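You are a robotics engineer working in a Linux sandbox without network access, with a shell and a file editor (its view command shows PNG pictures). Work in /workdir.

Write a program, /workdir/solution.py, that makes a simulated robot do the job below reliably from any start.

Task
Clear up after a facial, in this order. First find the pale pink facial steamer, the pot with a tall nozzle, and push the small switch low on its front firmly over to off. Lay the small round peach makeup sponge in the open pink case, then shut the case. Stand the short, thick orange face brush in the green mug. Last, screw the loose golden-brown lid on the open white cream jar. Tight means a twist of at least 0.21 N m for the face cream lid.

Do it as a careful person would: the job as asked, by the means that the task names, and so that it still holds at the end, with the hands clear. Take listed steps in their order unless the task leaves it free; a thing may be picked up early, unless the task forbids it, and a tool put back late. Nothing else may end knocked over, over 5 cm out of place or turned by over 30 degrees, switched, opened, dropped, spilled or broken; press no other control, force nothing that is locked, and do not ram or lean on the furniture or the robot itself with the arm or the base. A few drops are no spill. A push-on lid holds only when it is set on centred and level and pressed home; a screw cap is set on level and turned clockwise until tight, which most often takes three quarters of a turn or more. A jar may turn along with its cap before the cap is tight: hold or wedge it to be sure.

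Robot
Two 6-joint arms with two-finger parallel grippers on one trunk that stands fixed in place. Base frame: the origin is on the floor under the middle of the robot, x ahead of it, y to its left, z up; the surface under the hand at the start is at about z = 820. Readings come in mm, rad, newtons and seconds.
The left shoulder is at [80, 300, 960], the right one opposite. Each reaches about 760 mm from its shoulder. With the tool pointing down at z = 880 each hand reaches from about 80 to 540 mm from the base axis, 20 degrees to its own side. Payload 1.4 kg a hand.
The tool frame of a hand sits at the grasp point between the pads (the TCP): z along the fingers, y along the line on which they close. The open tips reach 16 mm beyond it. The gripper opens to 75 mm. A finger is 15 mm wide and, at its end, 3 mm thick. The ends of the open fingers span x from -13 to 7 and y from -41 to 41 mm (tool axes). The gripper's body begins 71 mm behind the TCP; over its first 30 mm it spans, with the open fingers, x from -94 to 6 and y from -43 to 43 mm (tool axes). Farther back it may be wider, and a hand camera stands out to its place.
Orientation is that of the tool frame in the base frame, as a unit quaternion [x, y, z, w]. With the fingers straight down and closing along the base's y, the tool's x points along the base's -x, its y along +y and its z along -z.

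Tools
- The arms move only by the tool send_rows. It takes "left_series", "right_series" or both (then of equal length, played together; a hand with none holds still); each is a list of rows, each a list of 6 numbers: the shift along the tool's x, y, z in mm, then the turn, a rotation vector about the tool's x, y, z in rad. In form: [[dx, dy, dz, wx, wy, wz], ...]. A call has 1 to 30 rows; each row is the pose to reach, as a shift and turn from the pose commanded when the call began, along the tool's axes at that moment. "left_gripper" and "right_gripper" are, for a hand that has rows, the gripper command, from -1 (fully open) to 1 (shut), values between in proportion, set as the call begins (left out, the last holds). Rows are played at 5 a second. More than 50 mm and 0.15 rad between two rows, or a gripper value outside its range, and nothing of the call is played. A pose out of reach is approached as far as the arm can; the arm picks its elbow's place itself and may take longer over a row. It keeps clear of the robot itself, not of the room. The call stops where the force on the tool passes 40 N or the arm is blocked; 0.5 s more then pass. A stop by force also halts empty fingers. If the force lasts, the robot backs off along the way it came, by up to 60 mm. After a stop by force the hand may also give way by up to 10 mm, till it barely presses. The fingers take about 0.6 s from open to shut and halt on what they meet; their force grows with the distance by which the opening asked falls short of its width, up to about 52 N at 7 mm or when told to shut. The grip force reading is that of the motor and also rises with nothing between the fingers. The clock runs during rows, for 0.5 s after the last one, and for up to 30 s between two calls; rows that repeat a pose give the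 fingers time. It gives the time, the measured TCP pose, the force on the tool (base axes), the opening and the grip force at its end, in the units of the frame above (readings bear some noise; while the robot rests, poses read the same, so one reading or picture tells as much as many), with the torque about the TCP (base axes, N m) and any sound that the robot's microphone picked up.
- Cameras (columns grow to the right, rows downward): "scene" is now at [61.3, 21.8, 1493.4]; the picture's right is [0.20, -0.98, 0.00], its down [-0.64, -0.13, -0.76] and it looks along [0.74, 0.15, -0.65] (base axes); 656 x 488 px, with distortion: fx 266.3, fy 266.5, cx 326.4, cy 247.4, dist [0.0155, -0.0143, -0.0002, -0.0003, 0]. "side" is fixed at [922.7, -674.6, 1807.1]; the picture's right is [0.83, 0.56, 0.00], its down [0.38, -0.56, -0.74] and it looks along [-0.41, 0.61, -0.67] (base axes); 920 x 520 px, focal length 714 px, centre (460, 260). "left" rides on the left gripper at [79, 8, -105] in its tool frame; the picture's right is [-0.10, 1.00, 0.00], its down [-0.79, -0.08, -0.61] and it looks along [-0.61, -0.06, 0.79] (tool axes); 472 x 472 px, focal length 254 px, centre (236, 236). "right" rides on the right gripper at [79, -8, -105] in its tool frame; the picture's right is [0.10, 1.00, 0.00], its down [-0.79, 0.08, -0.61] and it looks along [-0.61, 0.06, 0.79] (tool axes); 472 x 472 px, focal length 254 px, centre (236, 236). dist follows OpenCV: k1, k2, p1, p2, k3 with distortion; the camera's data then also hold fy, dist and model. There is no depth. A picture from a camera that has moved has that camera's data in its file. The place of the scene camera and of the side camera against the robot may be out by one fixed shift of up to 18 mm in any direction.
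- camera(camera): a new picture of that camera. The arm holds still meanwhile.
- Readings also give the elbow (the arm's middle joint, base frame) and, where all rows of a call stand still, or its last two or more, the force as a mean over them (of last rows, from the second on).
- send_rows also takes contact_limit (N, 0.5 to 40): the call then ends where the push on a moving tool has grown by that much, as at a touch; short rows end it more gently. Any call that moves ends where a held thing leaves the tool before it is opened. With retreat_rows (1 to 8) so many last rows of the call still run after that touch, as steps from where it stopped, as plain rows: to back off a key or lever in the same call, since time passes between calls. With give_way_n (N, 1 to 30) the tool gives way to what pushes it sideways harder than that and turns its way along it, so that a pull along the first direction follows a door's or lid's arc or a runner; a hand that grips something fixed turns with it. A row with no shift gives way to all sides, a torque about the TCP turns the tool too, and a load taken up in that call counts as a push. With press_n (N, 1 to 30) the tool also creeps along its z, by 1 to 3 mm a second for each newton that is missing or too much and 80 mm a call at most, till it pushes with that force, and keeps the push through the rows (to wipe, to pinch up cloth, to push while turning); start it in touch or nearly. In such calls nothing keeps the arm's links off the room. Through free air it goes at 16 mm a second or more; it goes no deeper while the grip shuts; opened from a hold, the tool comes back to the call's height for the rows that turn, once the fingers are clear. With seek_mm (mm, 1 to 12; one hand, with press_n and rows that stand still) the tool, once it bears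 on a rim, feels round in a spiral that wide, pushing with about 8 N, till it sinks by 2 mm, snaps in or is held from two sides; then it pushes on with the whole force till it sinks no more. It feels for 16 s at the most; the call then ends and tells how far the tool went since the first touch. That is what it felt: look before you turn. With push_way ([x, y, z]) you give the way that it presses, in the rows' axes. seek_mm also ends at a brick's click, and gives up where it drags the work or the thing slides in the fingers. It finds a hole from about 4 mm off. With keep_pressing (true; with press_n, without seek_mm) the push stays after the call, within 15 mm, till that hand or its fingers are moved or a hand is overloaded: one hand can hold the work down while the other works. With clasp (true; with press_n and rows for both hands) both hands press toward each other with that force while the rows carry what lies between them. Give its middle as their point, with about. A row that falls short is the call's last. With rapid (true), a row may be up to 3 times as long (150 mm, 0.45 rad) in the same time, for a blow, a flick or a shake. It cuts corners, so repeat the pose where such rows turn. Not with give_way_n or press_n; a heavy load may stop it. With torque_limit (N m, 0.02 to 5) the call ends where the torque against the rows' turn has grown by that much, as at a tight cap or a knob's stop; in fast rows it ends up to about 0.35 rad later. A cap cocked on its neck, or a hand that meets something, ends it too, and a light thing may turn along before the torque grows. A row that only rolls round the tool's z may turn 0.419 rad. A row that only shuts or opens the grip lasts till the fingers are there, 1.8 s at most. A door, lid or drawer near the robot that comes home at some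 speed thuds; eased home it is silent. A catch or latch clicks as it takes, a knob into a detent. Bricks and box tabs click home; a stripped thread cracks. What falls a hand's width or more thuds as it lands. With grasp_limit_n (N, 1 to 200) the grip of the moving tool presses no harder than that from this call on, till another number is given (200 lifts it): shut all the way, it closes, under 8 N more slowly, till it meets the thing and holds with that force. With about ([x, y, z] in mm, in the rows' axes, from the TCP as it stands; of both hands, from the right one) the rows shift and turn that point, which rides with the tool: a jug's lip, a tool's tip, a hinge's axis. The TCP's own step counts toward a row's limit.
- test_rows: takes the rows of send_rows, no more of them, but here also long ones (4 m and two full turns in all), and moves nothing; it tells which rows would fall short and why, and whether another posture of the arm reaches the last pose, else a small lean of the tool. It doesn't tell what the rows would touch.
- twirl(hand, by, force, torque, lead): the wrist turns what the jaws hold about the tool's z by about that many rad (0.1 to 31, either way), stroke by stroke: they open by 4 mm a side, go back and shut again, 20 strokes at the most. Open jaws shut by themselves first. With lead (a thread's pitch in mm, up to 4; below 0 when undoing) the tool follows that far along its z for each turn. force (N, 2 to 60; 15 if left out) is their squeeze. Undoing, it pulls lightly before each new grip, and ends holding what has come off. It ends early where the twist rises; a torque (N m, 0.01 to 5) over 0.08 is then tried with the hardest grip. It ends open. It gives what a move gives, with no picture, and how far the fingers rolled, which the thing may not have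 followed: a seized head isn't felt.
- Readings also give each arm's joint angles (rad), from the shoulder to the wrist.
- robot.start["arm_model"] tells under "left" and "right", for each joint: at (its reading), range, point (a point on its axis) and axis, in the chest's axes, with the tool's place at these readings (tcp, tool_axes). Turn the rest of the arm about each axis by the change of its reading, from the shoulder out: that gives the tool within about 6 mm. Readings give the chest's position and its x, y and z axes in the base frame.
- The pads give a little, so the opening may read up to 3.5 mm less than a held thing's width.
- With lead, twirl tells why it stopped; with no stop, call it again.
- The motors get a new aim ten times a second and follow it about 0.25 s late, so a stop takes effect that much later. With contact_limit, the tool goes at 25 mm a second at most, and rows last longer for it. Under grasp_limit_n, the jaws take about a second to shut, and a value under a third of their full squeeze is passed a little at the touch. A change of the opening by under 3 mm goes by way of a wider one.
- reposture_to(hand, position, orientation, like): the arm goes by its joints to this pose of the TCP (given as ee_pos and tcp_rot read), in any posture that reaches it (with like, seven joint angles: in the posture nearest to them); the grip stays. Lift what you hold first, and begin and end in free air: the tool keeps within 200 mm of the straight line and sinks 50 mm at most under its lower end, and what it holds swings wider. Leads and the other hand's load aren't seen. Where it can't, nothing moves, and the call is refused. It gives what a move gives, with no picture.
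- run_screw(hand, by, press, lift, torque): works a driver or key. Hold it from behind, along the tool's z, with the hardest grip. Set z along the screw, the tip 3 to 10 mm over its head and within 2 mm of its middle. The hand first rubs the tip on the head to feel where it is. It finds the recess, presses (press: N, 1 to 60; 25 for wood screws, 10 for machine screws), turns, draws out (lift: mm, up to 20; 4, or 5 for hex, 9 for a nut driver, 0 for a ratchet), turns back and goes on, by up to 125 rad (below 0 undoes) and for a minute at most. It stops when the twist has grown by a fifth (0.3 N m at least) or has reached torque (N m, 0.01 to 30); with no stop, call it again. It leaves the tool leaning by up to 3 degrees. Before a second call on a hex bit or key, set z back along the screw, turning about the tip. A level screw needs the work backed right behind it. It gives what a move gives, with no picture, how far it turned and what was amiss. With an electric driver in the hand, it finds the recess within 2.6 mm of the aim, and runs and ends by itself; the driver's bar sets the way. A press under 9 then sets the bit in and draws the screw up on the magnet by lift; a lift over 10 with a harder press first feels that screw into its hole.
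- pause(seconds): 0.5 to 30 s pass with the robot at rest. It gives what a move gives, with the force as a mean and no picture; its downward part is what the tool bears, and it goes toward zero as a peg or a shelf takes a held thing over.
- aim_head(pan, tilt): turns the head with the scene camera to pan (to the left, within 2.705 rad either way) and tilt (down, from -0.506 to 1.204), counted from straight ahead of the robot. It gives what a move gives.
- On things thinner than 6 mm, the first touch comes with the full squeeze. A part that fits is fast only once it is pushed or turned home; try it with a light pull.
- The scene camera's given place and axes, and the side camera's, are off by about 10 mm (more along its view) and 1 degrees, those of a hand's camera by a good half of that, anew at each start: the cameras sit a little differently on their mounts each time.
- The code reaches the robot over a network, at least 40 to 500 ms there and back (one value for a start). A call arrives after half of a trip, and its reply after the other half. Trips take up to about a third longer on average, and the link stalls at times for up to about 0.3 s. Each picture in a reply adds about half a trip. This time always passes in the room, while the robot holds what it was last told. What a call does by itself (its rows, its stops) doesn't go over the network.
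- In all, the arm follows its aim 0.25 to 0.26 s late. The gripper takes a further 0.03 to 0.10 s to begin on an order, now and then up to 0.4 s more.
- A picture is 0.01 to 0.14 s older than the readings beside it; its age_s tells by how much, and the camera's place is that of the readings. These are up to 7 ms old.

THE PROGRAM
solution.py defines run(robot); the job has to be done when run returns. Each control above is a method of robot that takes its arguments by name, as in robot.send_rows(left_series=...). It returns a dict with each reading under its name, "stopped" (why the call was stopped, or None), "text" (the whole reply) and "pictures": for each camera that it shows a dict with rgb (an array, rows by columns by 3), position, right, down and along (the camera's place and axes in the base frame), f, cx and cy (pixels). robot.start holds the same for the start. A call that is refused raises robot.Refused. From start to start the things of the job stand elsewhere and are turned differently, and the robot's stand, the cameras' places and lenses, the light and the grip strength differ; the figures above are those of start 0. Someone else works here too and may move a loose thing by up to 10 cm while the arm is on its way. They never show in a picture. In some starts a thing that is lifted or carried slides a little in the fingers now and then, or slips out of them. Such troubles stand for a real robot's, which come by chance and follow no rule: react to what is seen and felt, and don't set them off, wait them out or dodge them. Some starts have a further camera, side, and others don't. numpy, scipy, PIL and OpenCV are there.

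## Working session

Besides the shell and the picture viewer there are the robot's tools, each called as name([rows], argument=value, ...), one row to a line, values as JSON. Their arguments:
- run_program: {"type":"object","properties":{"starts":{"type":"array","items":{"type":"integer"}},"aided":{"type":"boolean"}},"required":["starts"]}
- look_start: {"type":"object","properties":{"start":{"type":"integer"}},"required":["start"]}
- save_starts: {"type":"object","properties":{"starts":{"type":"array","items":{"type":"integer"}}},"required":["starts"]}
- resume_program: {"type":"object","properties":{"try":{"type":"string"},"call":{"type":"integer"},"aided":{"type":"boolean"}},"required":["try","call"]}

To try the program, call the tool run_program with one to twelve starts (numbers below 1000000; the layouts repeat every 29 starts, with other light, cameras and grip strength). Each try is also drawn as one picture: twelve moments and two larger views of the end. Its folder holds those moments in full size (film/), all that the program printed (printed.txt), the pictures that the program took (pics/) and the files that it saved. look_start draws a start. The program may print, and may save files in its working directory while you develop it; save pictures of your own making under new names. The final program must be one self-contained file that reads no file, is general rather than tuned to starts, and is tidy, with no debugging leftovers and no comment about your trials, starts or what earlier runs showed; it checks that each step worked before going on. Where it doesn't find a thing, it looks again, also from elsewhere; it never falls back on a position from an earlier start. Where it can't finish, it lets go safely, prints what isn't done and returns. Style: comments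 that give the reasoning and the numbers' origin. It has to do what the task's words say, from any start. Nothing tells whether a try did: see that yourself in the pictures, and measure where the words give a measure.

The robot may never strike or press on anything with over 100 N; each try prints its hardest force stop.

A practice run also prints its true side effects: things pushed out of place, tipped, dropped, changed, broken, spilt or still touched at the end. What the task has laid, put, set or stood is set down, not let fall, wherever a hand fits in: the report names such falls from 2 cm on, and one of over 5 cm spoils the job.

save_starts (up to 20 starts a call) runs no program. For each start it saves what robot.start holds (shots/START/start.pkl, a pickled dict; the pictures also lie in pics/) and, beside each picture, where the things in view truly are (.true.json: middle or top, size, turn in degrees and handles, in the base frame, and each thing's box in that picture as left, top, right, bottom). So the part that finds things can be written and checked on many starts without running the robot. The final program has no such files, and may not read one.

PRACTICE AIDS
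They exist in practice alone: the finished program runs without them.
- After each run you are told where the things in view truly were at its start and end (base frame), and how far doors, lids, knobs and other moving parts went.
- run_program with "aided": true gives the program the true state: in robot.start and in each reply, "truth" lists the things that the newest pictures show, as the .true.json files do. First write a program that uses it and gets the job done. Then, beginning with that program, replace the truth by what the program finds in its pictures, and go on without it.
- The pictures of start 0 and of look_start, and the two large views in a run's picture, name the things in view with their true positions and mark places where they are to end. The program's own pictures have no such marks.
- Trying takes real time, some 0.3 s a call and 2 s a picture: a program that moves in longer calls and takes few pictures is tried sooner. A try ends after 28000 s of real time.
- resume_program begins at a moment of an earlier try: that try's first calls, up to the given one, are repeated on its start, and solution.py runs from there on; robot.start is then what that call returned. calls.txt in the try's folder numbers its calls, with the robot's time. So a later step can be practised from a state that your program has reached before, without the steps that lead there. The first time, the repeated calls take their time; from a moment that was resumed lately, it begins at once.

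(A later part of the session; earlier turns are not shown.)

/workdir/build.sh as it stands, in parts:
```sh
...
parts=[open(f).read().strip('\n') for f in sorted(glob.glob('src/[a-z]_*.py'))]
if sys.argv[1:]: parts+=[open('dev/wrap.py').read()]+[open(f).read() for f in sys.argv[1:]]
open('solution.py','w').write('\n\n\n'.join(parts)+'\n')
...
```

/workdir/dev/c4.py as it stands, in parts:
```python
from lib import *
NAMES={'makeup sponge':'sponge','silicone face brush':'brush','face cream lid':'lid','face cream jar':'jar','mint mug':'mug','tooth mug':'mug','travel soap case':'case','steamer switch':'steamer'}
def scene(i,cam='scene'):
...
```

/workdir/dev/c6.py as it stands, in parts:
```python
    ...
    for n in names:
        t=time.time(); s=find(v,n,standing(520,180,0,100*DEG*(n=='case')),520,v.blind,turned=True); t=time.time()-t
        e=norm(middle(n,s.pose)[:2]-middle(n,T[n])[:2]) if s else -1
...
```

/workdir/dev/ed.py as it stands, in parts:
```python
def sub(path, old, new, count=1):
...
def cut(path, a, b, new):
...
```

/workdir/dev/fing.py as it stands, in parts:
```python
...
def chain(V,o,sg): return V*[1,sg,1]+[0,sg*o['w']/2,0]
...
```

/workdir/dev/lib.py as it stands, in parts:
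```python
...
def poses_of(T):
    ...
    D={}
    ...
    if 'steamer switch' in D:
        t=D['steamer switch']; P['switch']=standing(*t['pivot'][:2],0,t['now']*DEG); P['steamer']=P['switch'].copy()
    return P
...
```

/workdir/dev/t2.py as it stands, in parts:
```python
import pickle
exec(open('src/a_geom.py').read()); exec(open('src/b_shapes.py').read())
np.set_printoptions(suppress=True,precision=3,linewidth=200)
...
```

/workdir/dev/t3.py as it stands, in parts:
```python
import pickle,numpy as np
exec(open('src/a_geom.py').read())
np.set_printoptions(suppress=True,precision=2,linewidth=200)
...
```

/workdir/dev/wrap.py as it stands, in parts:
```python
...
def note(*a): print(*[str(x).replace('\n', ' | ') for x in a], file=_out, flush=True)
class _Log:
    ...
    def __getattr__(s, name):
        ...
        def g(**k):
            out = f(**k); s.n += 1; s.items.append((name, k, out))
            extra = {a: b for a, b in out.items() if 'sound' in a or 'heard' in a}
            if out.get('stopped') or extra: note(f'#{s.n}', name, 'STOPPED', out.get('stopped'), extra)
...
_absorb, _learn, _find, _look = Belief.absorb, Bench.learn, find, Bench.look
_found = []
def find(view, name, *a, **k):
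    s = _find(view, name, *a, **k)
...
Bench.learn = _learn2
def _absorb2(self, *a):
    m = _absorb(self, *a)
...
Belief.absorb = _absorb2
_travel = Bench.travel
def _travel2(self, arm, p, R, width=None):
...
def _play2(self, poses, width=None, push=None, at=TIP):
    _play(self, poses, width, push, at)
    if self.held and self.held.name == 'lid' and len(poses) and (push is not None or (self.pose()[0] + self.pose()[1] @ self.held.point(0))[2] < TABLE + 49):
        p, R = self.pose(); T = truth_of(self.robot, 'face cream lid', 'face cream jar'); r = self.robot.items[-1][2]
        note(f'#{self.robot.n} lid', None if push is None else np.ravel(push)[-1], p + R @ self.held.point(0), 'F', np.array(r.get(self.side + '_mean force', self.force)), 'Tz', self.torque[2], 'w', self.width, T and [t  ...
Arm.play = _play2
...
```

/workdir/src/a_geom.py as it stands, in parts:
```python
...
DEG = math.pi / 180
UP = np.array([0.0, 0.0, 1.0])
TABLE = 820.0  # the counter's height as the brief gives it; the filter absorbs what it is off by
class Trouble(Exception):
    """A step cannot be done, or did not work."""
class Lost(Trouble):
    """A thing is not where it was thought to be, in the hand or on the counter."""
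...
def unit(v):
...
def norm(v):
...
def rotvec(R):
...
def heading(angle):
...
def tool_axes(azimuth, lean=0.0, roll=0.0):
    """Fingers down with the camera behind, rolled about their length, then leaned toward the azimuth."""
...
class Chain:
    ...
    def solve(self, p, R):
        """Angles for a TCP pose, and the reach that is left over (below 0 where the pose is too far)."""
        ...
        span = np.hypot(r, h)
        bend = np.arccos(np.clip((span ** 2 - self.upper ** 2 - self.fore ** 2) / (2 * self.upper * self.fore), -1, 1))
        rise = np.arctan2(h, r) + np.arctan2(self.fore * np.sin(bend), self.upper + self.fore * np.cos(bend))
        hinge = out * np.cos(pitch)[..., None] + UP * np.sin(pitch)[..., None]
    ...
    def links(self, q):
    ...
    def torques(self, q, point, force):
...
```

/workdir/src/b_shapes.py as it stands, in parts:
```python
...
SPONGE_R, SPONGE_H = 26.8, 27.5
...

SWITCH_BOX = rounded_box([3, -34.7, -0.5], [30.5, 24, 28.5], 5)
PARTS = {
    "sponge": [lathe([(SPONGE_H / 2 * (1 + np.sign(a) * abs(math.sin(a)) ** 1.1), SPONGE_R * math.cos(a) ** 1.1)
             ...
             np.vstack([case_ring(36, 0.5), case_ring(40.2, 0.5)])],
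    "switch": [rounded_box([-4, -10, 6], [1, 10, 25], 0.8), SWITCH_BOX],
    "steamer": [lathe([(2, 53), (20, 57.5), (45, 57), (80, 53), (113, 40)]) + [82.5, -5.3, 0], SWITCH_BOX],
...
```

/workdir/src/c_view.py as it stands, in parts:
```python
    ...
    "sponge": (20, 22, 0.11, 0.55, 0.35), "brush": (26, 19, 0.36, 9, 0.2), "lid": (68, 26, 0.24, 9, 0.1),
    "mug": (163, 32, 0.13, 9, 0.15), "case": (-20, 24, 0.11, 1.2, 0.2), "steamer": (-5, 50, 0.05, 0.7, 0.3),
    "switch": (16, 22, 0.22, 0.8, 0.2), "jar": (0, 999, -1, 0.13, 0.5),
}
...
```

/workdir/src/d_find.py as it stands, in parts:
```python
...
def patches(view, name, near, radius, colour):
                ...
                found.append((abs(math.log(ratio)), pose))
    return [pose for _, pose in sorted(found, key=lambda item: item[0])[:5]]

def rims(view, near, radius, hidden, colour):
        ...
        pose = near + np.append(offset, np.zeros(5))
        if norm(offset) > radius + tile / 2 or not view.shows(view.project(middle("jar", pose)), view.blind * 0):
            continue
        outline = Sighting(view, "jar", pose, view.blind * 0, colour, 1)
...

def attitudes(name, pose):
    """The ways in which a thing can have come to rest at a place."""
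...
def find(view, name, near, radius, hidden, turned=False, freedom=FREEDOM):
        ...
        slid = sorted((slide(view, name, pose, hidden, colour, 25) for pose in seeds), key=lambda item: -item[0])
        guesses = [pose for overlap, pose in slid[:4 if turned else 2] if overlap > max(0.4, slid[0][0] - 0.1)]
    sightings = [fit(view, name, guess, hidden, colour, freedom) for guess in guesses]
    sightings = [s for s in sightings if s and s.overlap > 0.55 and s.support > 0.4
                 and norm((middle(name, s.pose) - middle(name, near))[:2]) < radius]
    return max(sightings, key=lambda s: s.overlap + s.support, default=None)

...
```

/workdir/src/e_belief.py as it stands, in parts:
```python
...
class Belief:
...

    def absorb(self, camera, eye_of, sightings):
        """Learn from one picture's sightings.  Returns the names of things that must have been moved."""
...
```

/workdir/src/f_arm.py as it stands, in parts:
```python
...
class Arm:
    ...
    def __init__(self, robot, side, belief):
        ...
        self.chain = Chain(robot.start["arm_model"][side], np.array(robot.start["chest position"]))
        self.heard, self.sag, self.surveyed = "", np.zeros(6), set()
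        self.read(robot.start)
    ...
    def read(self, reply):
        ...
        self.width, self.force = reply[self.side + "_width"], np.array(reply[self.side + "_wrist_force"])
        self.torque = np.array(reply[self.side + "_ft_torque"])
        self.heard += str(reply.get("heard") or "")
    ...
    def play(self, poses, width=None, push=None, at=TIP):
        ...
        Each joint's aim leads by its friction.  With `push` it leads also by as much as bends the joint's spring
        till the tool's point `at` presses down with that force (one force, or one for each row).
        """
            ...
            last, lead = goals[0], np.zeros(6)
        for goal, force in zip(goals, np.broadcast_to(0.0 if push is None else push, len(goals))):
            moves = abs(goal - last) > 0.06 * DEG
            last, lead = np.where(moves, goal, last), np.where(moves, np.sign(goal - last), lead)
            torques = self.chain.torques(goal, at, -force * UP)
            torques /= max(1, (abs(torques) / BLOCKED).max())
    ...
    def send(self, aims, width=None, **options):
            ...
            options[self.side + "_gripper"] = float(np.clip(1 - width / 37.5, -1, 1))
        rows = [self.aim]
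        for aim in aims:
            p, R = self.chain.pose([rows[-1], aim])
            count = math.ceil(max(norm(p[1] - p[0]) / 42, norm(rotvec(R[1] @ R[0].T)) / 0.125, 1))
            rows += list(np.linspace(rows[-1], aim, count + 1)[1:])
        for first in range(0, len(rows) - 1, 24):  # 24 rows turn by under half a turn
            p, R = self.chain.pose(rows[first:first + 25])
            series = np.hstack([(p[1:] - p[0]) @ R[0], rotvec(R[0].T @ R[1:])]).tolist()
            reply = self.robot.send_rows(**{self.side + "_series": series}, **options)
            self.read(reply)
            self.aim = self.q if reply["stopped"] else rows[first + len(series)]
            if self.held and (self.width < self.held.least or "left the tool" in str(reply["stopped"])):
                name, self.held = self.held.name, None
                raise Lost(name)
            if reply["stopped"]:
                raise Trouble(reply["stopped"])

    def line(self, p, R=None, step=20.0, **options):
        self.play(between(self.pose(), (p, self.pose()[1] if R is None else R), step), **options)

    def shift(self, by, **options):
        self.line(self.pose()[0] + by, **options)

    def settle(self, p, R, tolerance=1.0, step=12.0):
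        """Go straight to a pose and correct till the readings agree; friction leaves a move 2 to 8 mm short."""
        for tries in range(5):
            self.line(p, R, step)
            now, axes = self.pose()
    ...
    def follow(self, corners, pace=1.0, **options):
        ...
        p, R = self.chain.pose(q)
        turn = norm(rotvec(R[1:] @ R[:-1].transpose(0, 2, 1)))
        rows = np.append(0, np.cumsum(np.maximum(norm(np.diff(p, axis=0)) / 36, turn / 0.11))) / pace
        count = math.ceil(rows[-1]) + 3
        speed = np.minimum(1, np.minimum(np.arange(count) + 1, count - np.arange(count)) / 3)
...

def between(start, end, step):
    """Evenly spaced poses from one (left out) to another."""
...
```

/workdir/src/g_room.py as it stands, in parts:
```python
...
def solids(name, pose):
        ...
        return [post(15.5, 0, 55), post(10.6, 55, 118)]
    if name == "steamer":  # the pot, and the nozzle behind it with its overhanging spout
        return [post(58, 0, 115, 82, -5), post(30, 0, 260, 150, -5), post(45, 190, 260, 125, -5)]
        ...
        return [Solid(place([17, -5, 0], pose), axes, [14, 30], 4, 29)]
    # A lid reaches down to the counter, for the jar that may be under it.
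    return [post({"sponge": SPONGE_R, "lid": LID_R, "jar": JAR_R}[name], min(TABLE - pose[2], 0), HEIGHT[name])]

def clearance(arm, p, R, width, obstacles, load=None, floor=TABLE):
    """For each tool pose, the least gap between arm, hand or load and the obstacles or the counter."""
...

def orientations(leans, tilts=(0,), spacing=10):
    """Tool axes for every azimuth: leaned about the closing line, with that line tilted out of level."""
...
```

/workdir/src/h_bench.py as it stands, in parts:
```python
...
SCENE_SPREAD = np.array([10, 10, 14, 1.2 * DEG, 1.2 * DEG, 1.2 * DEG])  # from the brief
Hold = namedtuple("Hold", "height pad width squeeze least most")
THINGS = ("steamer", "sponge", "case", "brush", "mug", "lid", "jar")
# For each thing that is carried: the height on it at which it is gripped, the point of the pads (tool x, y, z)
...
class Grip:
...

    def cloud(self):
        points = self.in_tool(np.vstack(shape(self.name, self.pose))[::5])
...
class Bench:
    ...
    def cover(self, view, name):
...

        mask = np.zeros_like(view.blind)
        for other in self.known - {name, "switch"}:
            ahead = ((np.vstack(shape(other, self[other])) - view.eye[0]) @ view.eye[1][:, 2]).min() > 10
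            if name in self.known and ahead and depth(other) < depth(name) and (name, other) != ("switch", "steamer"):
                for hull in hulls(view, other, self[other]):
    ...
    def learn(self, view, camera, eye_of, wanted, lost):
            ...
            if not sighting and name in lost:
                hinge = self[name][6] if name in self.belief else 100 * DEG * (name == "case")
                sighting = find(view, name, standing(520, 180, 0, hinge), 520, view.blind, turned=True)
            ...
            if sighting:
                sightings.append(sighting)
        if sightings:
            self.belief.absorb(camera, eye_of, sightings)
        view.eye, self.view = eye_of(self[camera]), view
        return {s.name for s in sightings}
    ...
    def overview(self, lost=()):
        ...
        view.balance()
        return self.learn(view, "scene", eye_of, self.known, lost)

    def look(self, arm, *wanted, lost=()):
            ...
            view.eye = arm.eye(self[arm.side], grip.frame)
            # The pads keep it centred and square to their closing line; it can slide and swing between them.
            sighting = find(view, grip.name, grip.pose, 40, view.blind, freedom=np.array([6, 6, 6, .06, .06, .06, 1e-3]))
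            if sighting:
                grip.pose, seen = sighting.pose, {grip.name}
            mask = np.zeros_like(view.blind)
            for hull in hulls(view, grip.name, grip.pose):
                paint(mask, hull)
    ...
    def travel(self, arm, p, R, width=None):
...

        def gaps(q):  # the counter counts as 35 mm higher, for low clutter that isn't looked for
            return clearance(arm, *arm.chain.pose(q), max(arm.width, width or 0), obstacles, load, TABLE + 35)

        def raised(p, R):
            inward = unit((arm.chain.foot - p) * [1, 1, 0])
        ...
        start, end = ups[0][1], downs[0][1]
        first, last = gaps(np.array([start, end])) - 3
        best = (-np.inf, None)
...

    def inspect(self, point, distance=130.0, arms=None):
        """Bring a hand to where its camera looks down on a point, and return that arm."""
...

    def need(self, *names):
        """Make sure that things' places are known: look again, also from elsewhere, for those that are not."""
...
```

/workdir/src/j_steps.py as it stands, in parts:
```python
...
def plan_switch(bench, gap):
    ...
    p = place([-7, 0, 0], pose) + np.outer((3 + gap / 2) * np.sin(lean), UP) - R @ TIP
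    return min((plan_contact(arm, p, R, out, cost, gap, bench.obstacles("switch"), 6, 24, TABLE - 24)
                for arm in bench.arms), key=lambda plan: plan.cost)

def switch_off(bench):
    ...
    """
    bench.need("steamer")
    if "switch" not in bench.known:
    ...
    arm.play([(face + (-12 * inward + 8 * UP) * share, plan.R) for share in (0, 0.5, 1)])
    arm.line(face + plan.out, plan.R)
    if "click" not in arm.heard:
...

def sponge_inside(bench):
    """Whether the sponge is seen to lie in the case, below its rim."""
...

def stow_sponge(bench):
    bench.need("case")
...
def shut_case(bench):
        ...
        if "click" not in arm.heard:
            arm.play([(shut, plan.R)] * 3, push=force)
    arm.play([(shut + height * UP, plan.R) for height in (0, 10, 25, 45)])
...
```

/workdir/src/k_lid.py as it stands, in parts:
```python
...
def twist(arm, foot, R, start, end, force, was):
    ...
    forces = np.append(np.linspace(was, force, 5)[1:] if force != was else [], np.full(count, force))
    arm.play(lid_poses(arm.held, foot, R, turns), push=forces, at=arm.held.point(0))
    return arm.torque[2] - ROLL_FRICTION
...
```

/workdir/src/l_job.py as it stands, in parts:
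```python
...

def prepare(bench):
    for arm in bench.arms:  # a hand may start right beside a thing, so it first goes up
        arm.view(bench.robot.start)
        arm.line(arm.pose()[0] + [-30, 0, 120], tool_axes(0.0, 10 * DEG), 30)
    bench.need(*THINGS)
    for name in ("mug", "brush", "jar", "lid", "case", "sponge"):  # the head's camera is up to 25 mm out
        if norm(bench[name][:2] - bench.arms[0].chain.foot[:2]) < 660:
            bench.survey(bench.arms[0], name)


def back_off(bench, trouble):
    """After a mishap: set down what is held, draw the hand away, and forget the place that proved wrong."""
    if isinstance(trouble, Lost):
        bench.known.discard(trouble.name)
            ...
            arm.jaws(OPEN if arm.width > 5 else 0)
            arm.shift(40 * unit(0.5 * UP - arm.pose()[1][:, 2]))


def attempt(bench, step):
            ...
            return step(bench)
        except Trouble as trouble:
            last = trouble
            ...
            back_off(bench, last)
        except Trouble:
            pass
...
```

```bash
cd /workdir && cp -r src /tmp/src_018 && python3 - <<'E'
import sys; sys.path.insert(0,'dev')
from ed import *
# --- kinematics: never fully stretched
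sub('src/a_geom.py','''        bend = np.arccos(np.clip((span ** 2 - self.upper ** 2 - self.fore ** 2) / (2 * self.upper * self.fore), -1, 1))
''','''        cosine = (span ** 2 - self.upper ** 2 - self.fore ** 2) / (2 * self.upper * self.fore)
        bend = np.arccos(np.clip(cosine, -1, math.cos(10 * DEG)))  # the robot does not follow to a straight elbow
''')
# --- steamer and switch are one thing
cut('src/b_shapes.py','SWITCH_BOX = ','PARTS = {','''POT = lathe([(2, 53), (20, 57.5), (45, 57), (80, 54), (113, 44)]) + [82.5, -5.3, 0]
''')
cut('src/b_shapes.py','    "switch": [rounded','def attitude','''    "switch": [rounded_box([-4, -10, 6], [1, 10, 25], 0.8), rounded_box([3, -34.7, -0.5], [30.5, 24, 28.5], 5)],
}
HEIGHT = {"sponge": SPONGE_H, "brush": 118, "mug": MUG_H, "lid": LID_H, "jar": JAR_H, "case": 60, "switch": 30}


''')
sub('src/c_view.py','"steamer": (-5, 50, 0.05, 0.7, 0.3)','"pot": (-5, 50, 0.05, 0.7, 0.3)')
sub('src/c_view.py','"switch": (16, 22, 0.22, 0.8, 0.2)','"switch": (14, 24, 0.19, 0.8, 0.2)')
sub('src/d_find.py','''def find(view, name''','''def plausible(view, sighting):
    """Whether a sighting far from any known place can be the thing: the switch is the one on the pale pink pot."""
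    if sighting.name != "switch":
        return sighting.pose[0] < FAR_EDGE
    pot = np.zeros_like(view.blind)
    paint(pot, cv2.convexHull(view.project(place(POT, sighting.pose)).astype(np.float32))[:, 0])
    return (view.colour("pot") * pot).sum() > 0.2 * (pot > view.blind).sum() > 0


def find(view, name''')
sub('src/d_find.py','''    sightings = [s for s in sightings if s and s.overlap > 0.55 and s.support > 0.4
                 and norm((middle(name, s.pose) - middle(name, near))[:2]) < radius]
''','''    sightings = [s for s in sightings if s and s.overlap > 0.55 and s.support > 0.4 + 0.15 * (name == "switch")
                 and norm((middle(name, s.pose) - middle(name, near))[:2]) < radius and plausible(view, s)]
''')
sub('src/d_find.py','''        guesses = [pose for overlap, pose in slid[:4 if turned else 2] if overlap > max(0.4, slid[0][0] - 0.1)]
''','''        slid = [(overlap, pose) for overlap, pose in slid if overlap > 0.4 and plausible(view, name, pose)]
        guesses = [pose for overlap, pose in slid[:4 if turned else 2] if overlap > slid[0][0] - 0.1]
''')
sub('src/d_find.py',' and plausible(view, s)]',']')
cut('src/d_find.py','def plausible','def find(view','''def plausible(view, name, pose):
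    """Whether a thing can be at a pose: a loose one lies within reach, the switch sits on the pale pink pot."""
    if name != "switch":
        return pose[0] < FAR_EDGE
    pot = np.zeros_like(view.blind)
    paint(pot, cv2.convexHull(view.project(place(POT, pose)).astype(np.float32))[:, 0])
    pot = pot > view.blind
    return view.colour("pot")[pot].sum() > 0.2 * pot.sum()


''')
sub('src/d_find.py','''        if norm(offset) > radius + tile / 2 or not view.shows(view.project(middle("jar", pose)), view.blind * 0):
''','''        shown = view.shows(view.project(middle("jar", pose)), view.blind * 0)
        if norm(offset) > radius + tile / 2 or not shown or not plausible(view, "jar", pose):
''')
sub('src/d_find.py','''NUDGE =''','''FAR_EDGE = 790.0  # no hand gets at a loose thing farther ahead than this
NUDGE =''')
sub('src/d_find.py','key=lambda item: item[0])[:5]]','key=lambda item: item[0])[:12]]')
cut('src/g_room.py','    if name == "steamer"','    # A lid reaches','''    if name == "switch":  # its box, the pot, and the nozzle behind that with its overhanging spout
        return [Solid(place([17, -5, 0], pose), axes, [14, 30], 4, 29),
                post(58, 0, 115, 82, -5), post(30, 0, 260, 150, -5), post(45, 190, 260, 125, -5)]
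''')
cut('src/g_room.py','def clearance','def orientations','''def gaps(arm, p, R, width, obstacles, load=None, floor=TABLE):
    """For each tool pose, how far arm, hand and load stay from the counter and from each obstacle."""
    cloud = hand_points(width) if load is None else np.vstack([hand_points(width), load])
    _, _, elbow, joint, _ = arm.chain.links(arm.chain.solve(p, R)[0])
    forearm = np.stack([joint + t * (elbow - joint) for t in (0, 0.15, 0.3, 0.5)], 1)
    points = np.concatenate([p[:, None] + cloud[:, :3] @ R.transpose(0, 2, 1), forearm], 1)
    radius = np.append(cloud[:, 3], [48, 42, 38, 38])
    table = np.full((len(p), 1 + len(obstacles)), 100.0)
    table[:, 0] = (points[..., 2] - floor - radius).min(1)
    for column, solid in enumerate(obstacles, 1):
        near = norm(p[:, :2] - solid.foot[:2]) < 380
        if near.any():
            table[near, column] = (solid.distance(points[near]) - radius).min(1)
    return table


def clearance(*args, **options):
    return gaps(*args, **options).min(1)


''')
# --- bench
sub('src/h_bench.py','THINGS = ("steamer",','THINGS = ("switch",')
sub('src/h_bench.py',' and depth(other) < depth(name) and (name, other) != ("switch", "steamer"):',' and depth(other) < depth(name):')
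sub('src/h_bench.py','self.known - {name, "switch"}','self.known - {name}')
sub('src/h_bench.py','''100 * DEG * (name == "case")''','''{"case": 100 * DEG, "switch": 9 * DEG}.get(name, 0)''')
sub('src/h_bench.py','''                sightings.append(sighting)
        if sightings:
            self.belief.absorb(camera, eye_of, sightings)
''','''                sightings.append(sighting)
        sure = {s.name for s in sightings if s.name in wanted or (s.overlap > 0.8 and s.support > 0.75)}
        sightings = self.belief.absorb(camera, eye_of, sightings, sure)
''')
sub('src/h_bench.py','self.learn(view, "scene", eye_of, self.known, lost)','self.learn(view, "scene", eye_of, (), lost)')
cut('src/e_belief.py','    def absorb',None,'''    def absorb(self, camera, eye_of, sightings, sure):
        """Learn from one picture's sightings, and return those that were believed.

        One that does not agree with the rest means that its thing was moved, if it is among the `sure` ones.
        """
        if not sightings:
            return []
        at, moved = self.mean.copy(), []
        for s in sightings:
            at[self.slots[s.name]] = s.pose
        system = self.linearise(at, camera, eye_of, sightings)
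        while len(moved) < len(sightings):
            surprise, name = min((self.solve(*system, moved + [s.name])[2], s.name)
                                 for s in sightings if s.name not in moved)
            if self.solve(*system, moved)[2] - surprise < 20:  # chance gives about 3
                break
            if name not in sure:
                return self.absorb(camera, eye_of, [s for s in sightings if s.name != name], sure)
            moved.append(name)
        system = self.linearise(self.solve(*system, moved)[0], camera, eye_of, sightings)
        self.mean, self.covariance, _ = self.solve(*system, moved)
        return sightings
''')
cut('src/h_bench.py','''            # The pads keep it centred''','''            mask = np.zeros_like''','''            # The pads keep it centred and square to their closing line; it can slide and swing between them.
            sighting = find(view, grip.name, grip.pose, 40, view.blind, freedom=HELD_FREEDOM)
            if sighting:
                seen = {grip.name}
                grip.refit(sighting.pose, view.eye[0])
''')
sub('src/h_bench.py','''    def cloud(self):''','''    def refit(self, pose, eye):
        """Take a new fit.  The squashed sponge fools it in size and tilt, so for that only a sideways slide counts."""
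        if self.name == "sponge":
            was = middle("sponge", self.pose)
            slid, ray = middle("sponge", pose) - was, unit(was - eye)
            slid -= ray * (slid @ ray)
            pose = self.pose + np.append(slid * (norm(slid) > 3), np.zeros(4))
        self.pose = pose

    def cloud(self):''')
sub('src/h_bench.py','''Hold = namedtuple''','''HELD_FREEDOM = np.array([6, 6, 6, 0.06, 0.06, 0.06, 0.001])
Hold = namedtuple''')
cut('src/h_bench.py','''        def gaps(q):''','''        def raised''','''        def room(q):  # the counter counts as 35 mm higher, for low clutter that isn't looked for
            return gaps(arm, *arm.chain.pose(q), max(arm.width, width or 0), obstacles, load, TABLE + 35)

''')
cut('src/h_bench.py','''        first, last = gaps''','''    def inspect''','''        first, last = room(np.array([start, end])) - 3
        ways = sorted(((h0 + h1, [start, a, b, end]) for h0, a in ups for h1, b in downs), key=lambda way: way[0])
        for demand in (1.0, 0.5, 0.2):
            for _, corners in ways:
                q = polyline(corners, 0.04)
                track = arm.chain.pose(q)[0][:, None]
                # 30 mm of room are asked for, but less near the ends, which may lie close to things.
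                need = np.minimum(first + 0.25 * norm(track - track[0]), last + 0.25 * norm(track - p))
                if (room(q) >= np.minimum(need, demand * np.minimum(need, 30))).all():
                    return arm.follow(corners, (0.7 if arm.held else 1.0) * (0.5 + demand / 2), width=width)
        raise Trouble("there is no clear way for the hand")

''')
cut('src/h_bench.py','''    def need(self''',None,'''    def search(self, *names):
        """Look for those things whose places are not known, also from elsewhere.  Returns what is still missing."""
        def missing():
            return [name for name in names if name not in self.known]

        for pan, tilt in ((0.3, 0.9), (0.0, 0.75)):
            if missing():
                self.robot.aim_head(pan=pan, tilt=tilt)
                self.belief.fade("scene", 0.7, 0.7 * SCENE_SPREAD)  # part of its error turns with the head
                self.overview(lost=[name for name in THINGS if name not in self.known | self.put_away])
        for x, y in ((520, 200), (480, 420), (660, 200), (500, 0), (400, 200), (620, 400), (620, -30), (480, -200)):
            if missing():
                self.look(self.inspect(np.array([x, y, TABLE]), 200), lost=missing())
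        return missing()

    def need(self, *names):
        for name in self.search(*names):
            raise Lost(name)
''')
# --- arm
sub('src/f_arm.py','''        till the tool's point `at` presses down with that force (one force, or one for each row).''','''        till the tool's point `at` exerts that force (one vector, or one for each row).''')
sub('src/f_arm.py','np.broadcast_to(0.0 if push is None else push, len(goals))','np.broadcast_to(0.0 if push is None else push, (len(goals), 3))')
sub('src/f_arm.py','self.chain.torques(goal, at, -force * UP)','self.chain.torques(goal, at, force)')
cut('src/f_arm.py','''        rows = [self.aim]''','''    def line''','''        rows = [self.aim]
        for aim in np.clip(aims, *(self.chain.limits + [0.5 * DEG, -0.5 * DEG]).T):
            p, R = self.chain.pose(np.linspace(rows[-1], aim, 9))
            count = math.ceil(max(8 * strides(p, R, 44, 0.13).max(), 1))  # a row may have 50 mm and 0.15 rad
            rows += list(np.linspace(rows[-1], aim, count + 1)[1:])
        for first in range(0, len(rows) - 1, 24):  # 24 rows turn by under half a turn
            p, R = self.chain.pose(rows[first:first + 25])
            series = np.hstack([(p[1:] - p[0]) @ R[0], rotvec(R[0].T @ R[1:])]).tolist()
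            reply = self.robot.send_rows(**{self.side + "_series": series}, **options)
            self.read(reply)
            mishap = reply["stopped"] or ("out of reach" in reply["text"] and "the hand could not get there")
            self.aim, self.adrift = (self.q, True) if mishap else (rows[first + len(series)], self.adrift)
            if self.held and (self.width < self.held.least or "left the tool" in str(mishap)):
                name, self.held = self.held.name, None
                raise Lost(name)
            if mishap:
                raise Trouble(mishap)

    def rebase(self):
        """After a stop the aim that rows count from is only roughly known; a move to a given pose makes it exact."""
        if self.adrift:
            p, R = self.chain.pose(self.aim)
            self.read(self.robot.reposture_to(hand=self.side, position=p.tolist(), like=self.joints,
                                              orientation=Rotation.from_matrix(R).as_quat().tolist()))
            self.adrift = False

''')
sub('src/f_arm.py','''self.heard, self.sag, self.surveyed = "", np.zeros(6), set()''','''self.heard, self.sag, self.surveyed, self.adrift = "", np.zeros(6), set(), False''')
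sub('src/f_arm.py','''        self.torque = np.array(reply[self.side + "_ft_torque"])''','''        self.torque, self.joints = np.array(reply[self.side + "_ft_torque"]), reply[self.side + "_joint angles"]''')
cut('src/f_arm.py','''        turn = norm(rotvec(R[1:] @''','''        count = math.ceil(rows[-1])''','''        rows = np.append(0, np.cumsum(strides(p, R, 36, 0.11))) / pace
''')
sub('src/f_arm.py','''def between(''','''def strides(p, R, length, angle):
    """The steps between successive poses, in units of a length or an angle, whichever gives more."""
    return np.maximum(norm(np.diff(p, axis=0)) / length, norm(rotvec(R[1:] @ R[:-1].transpose(0, 2, 1))) / angle)


def between(''')
sub('src/k_lid.py','push=forces,','push=np.outer(forces, -UP),')
sub('src/j_steps.py','* 3, push=force)','* 3, push=-force * UP)')
# --- switch
sub('src/j_steps.py','''    return min((plan_contact(arm, p, R, out, cost, gap, bench.obstacles("switch"), 6, 24, TABLE - 24)
                for arm in bench.arms), key=lambda plan: plan.cost)''','''    obstacles = bench.obstacles("switch") + solids("switch", pose)[1:]
    return min((plan_contact(arm, p, R, out, cost, gap, obstacles, 6, 24, TABLE - 24) for arm in bench.arms),
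               key=lambda plan: plan.cost)''')
cut('src/j_steps.py','''    bench.need("steamer")''','''    arm.line(face + plan.out''','''    bench.need("switch")
    gap = (3.5, 5.5, 2.0)[bench.tries % 3]
    plan = approach(bench, "switch", lambda: plan_switch(bench, gap), gap, stops=(1.0, 0.55))
    arm, inward, arm.heard = plan.arm, heading(bench["switch"][5]), ""
    face = aimed(bench, plan, "switch")

    def depth():
        return (arm.pose()[0] - face) @ inward

    arm.settle(face - 10 * inward + 6 * UP, plan.R, 3.0)
    arm.play([(face - 10 * inward, plan.R)] * 4, push=np.outer([1, 2, 2.5, 2.5], -UP))
    force = 2.0  # against the friction of the counter and the joints; it grows whenever the tip lags
    while "click" not in arm.heard and depth() < 7 and force < 20:  # the rocker's edge travels 3 mm
        was = depth()
        arm.play([(face + (was + step) * inward, plan.R) for step in (1, 2, 3)], push=force * inward - 2.5 * UP)
        force += 1.5 * (depth() < was + 2)
    arm.play([(face + (-12 * inward + 8 * UP) * share, plan.R) for share in (0, 0.5, 1)])
''')
# --- sponge
cut('src/j_steps.py','def sponge_inside','def stow_sponge','''def pat(bench, spot):
    """Press lightly on a spot over the case with the shut fingertips."""
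    R, lean, _ = orientations(np.arange(-20, 56, 5))
    plan = min((plan_contact(arm, spot - 6 * UP - R @ TIP, R, np.tile(45 * UP, (len(R), 1)), lean ** 2, 0,
                             bench.obstacles(), 1, 8) for arm in bench.arms), key=lambda plan: plan.cost)
    if plan.cost == np.inf:
        raise Trouble("there is no way to get a finger at the sponge")
    bench.travel(plan.arm, plan.p + plan.out, plan.R, 0)
    plan.arm.settle(plan.p + 12 * UP, plan.R, 2.0)
    plan.arm.play([(plan.p, plan.R)] * 4, push=np.outer([1, 2, 3, 4], -UP))
    plan.arm.line(plan.p + plan.out, plan.R, 10)


def sponge_inside(bench):
    """Whether the sponge is seen to lie in the case, below its rim.  If it is caught on the rim, it is patted in."""
    for _ in range(4):
        bench.look(bench.inspect(middle("case", bench["case"]), 90), "case")
        view, case = bench.view, bench["case"]
        walls = np.zeros_like(view.blind)
        paint(walls, hulls(view, "case", case)[0])
        paint(walls, view.project(place(case_ring(CASE_H, 4), case)), 0)
        sighting = find(view, "sponge", np.append(case[:3] + 3 * UP, np.zeros(4)), 40, view.blind | walls,
                        freedom=np.array([30, 30, 15, 0.2, 0.2, 0.01, 0.01]))
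        if not sighting:
            return False
        top = max(shape("sponge", sighting.pose)[0], key=lambda point: point[2])
        if top[2] < TABLE + CASE_H + 2:
            return True
        inner = np.array([CASE_L - 16, CASE_W - 16, 60])
        pat(bench, place(np.clip((top - case[:3]) @ attitude(case), -inner, inner), case))
    raise Trouble("the sponge stays on the case's rim")


''')
# --- job
cut('src/l_job.py','def prepare','def back_off','''def prepare(bench):
    """Find all the things, and have the left hand's camera place them: the head's is up to 25 mm out."""
    if not bench.tries:
        for arm in bench.arms:  # a hand may start right beside a thing, so it first goes up
            arm.view(bench.robot.start)
            arm.line(arm.pose()[0] + [-30, 0, 120], tool_axes(0.0, 10 * DEG), 30)
    bench.search(*THINGS)
    for name in ("mug", "brush", "jar", "lid", "case", "sponge"):
        if name in bench.known and norm(bench[name][:2] - bench.arms[0].chain.foot[:2]) < 660:
            bench.survey(bench.arms[0], name)


''')
sub('src/l_job.py','''            arm.shift(40 * unit(0.5 * UP - arm.pose()[1][:, 2]))
''','''            arm.shift(40 * unit(0.5 * UP - arm.pose()[1][:, 2]))
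        arm.rebase()
''')
sub('src/l_job.py','''        except Trouble as trouble:''','''        except (Trouble, bench.robot.Refused) as trouble:''')
sub('src/l_job.py','''        except Trouble:''','''        except (Trouble, bench.robot.Refused):''')
# --- dev
sub('dev/lib.py',"; P['steamer']=P['switch'].copy()","")
sub('dev/c4.py',"'steamer switch':'steamer'","'steamer switch':'switch'")
sub('dev/c6.py',"100*DEG*(n=='case')","{'case':100*DEG,'switch':9*DEG}.get(n,0)")
cut('dev/wrap.py','def _absorb2','_travel = ','''def _absorb2(self, camera, eye_of, sightings, sure):
    before = {s.name: (self[s.name].copy(), self.spread(s.name)[:2].max()) for s in sightings}
    m = _absorb(self, camera, eye_of, sightings, sure)
    if len(m) < len(sightings): note('    DROPPED', [s.name for s in sightings if s not in m])
    far = [n for n, (p, sp) in before.items() if norm(self[n][:2] - p[:2]) > max(12, 3 * sp)]
    if far: note('    MOVED', far)
    return m
Belief.absorb = _absorb2
''')
sub('dev/wrap.py','np.ravel(push)[-1]','-np.ravel(push)[-1]')
sub('dev/wrap.py',"""            extra = {a: b for a, b in out.items() if 'sound' in a or 'heard' in a}""","""            extra = {a: b for a, b in out.items() if 'sound' in a or 'heard' in a or 'reach' in a or 'short' in a}""")
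sub('dev/wrap.py','''    if self.held and self.held.name == 'lid' and''','''    if push is not None and not self.held:
        T = [t for nm, k, r in self.robot.items[-1:] for t in r.get('truth', []) if t['name'] == 'steamer switch']
        note(f'#{self.robot.n} push', np.reshape(push, (-1, 3))[-1], 'lag', self.pose()[0] - poses[-1][0], 'tip', self.pose()[0] + self.pose()[1] @ TIP, T and (T[0]['pivot'], T[0]['now']))
    if self.held and self.held.name == 'lid' and''')
E
./build.sh dev/full.py; python3 dev/c6.py switch,jar
```

```text
switch ok 58 t 0.03 overlap [0.67 0.76 0.82] support [0.74 0.79 0.87] err [18. 28. 44.]
   miss [] hidden 0
   false []
jar ok 47 t 0.98 overlap [0.58 0.68 0.81] support [0.58 0.68 0.81] err [14. 22. 30.]
   miss [5, 13, 18, 24, 25, 29, 34, 42, 47, 53, 54] hidden 0
   false []
```

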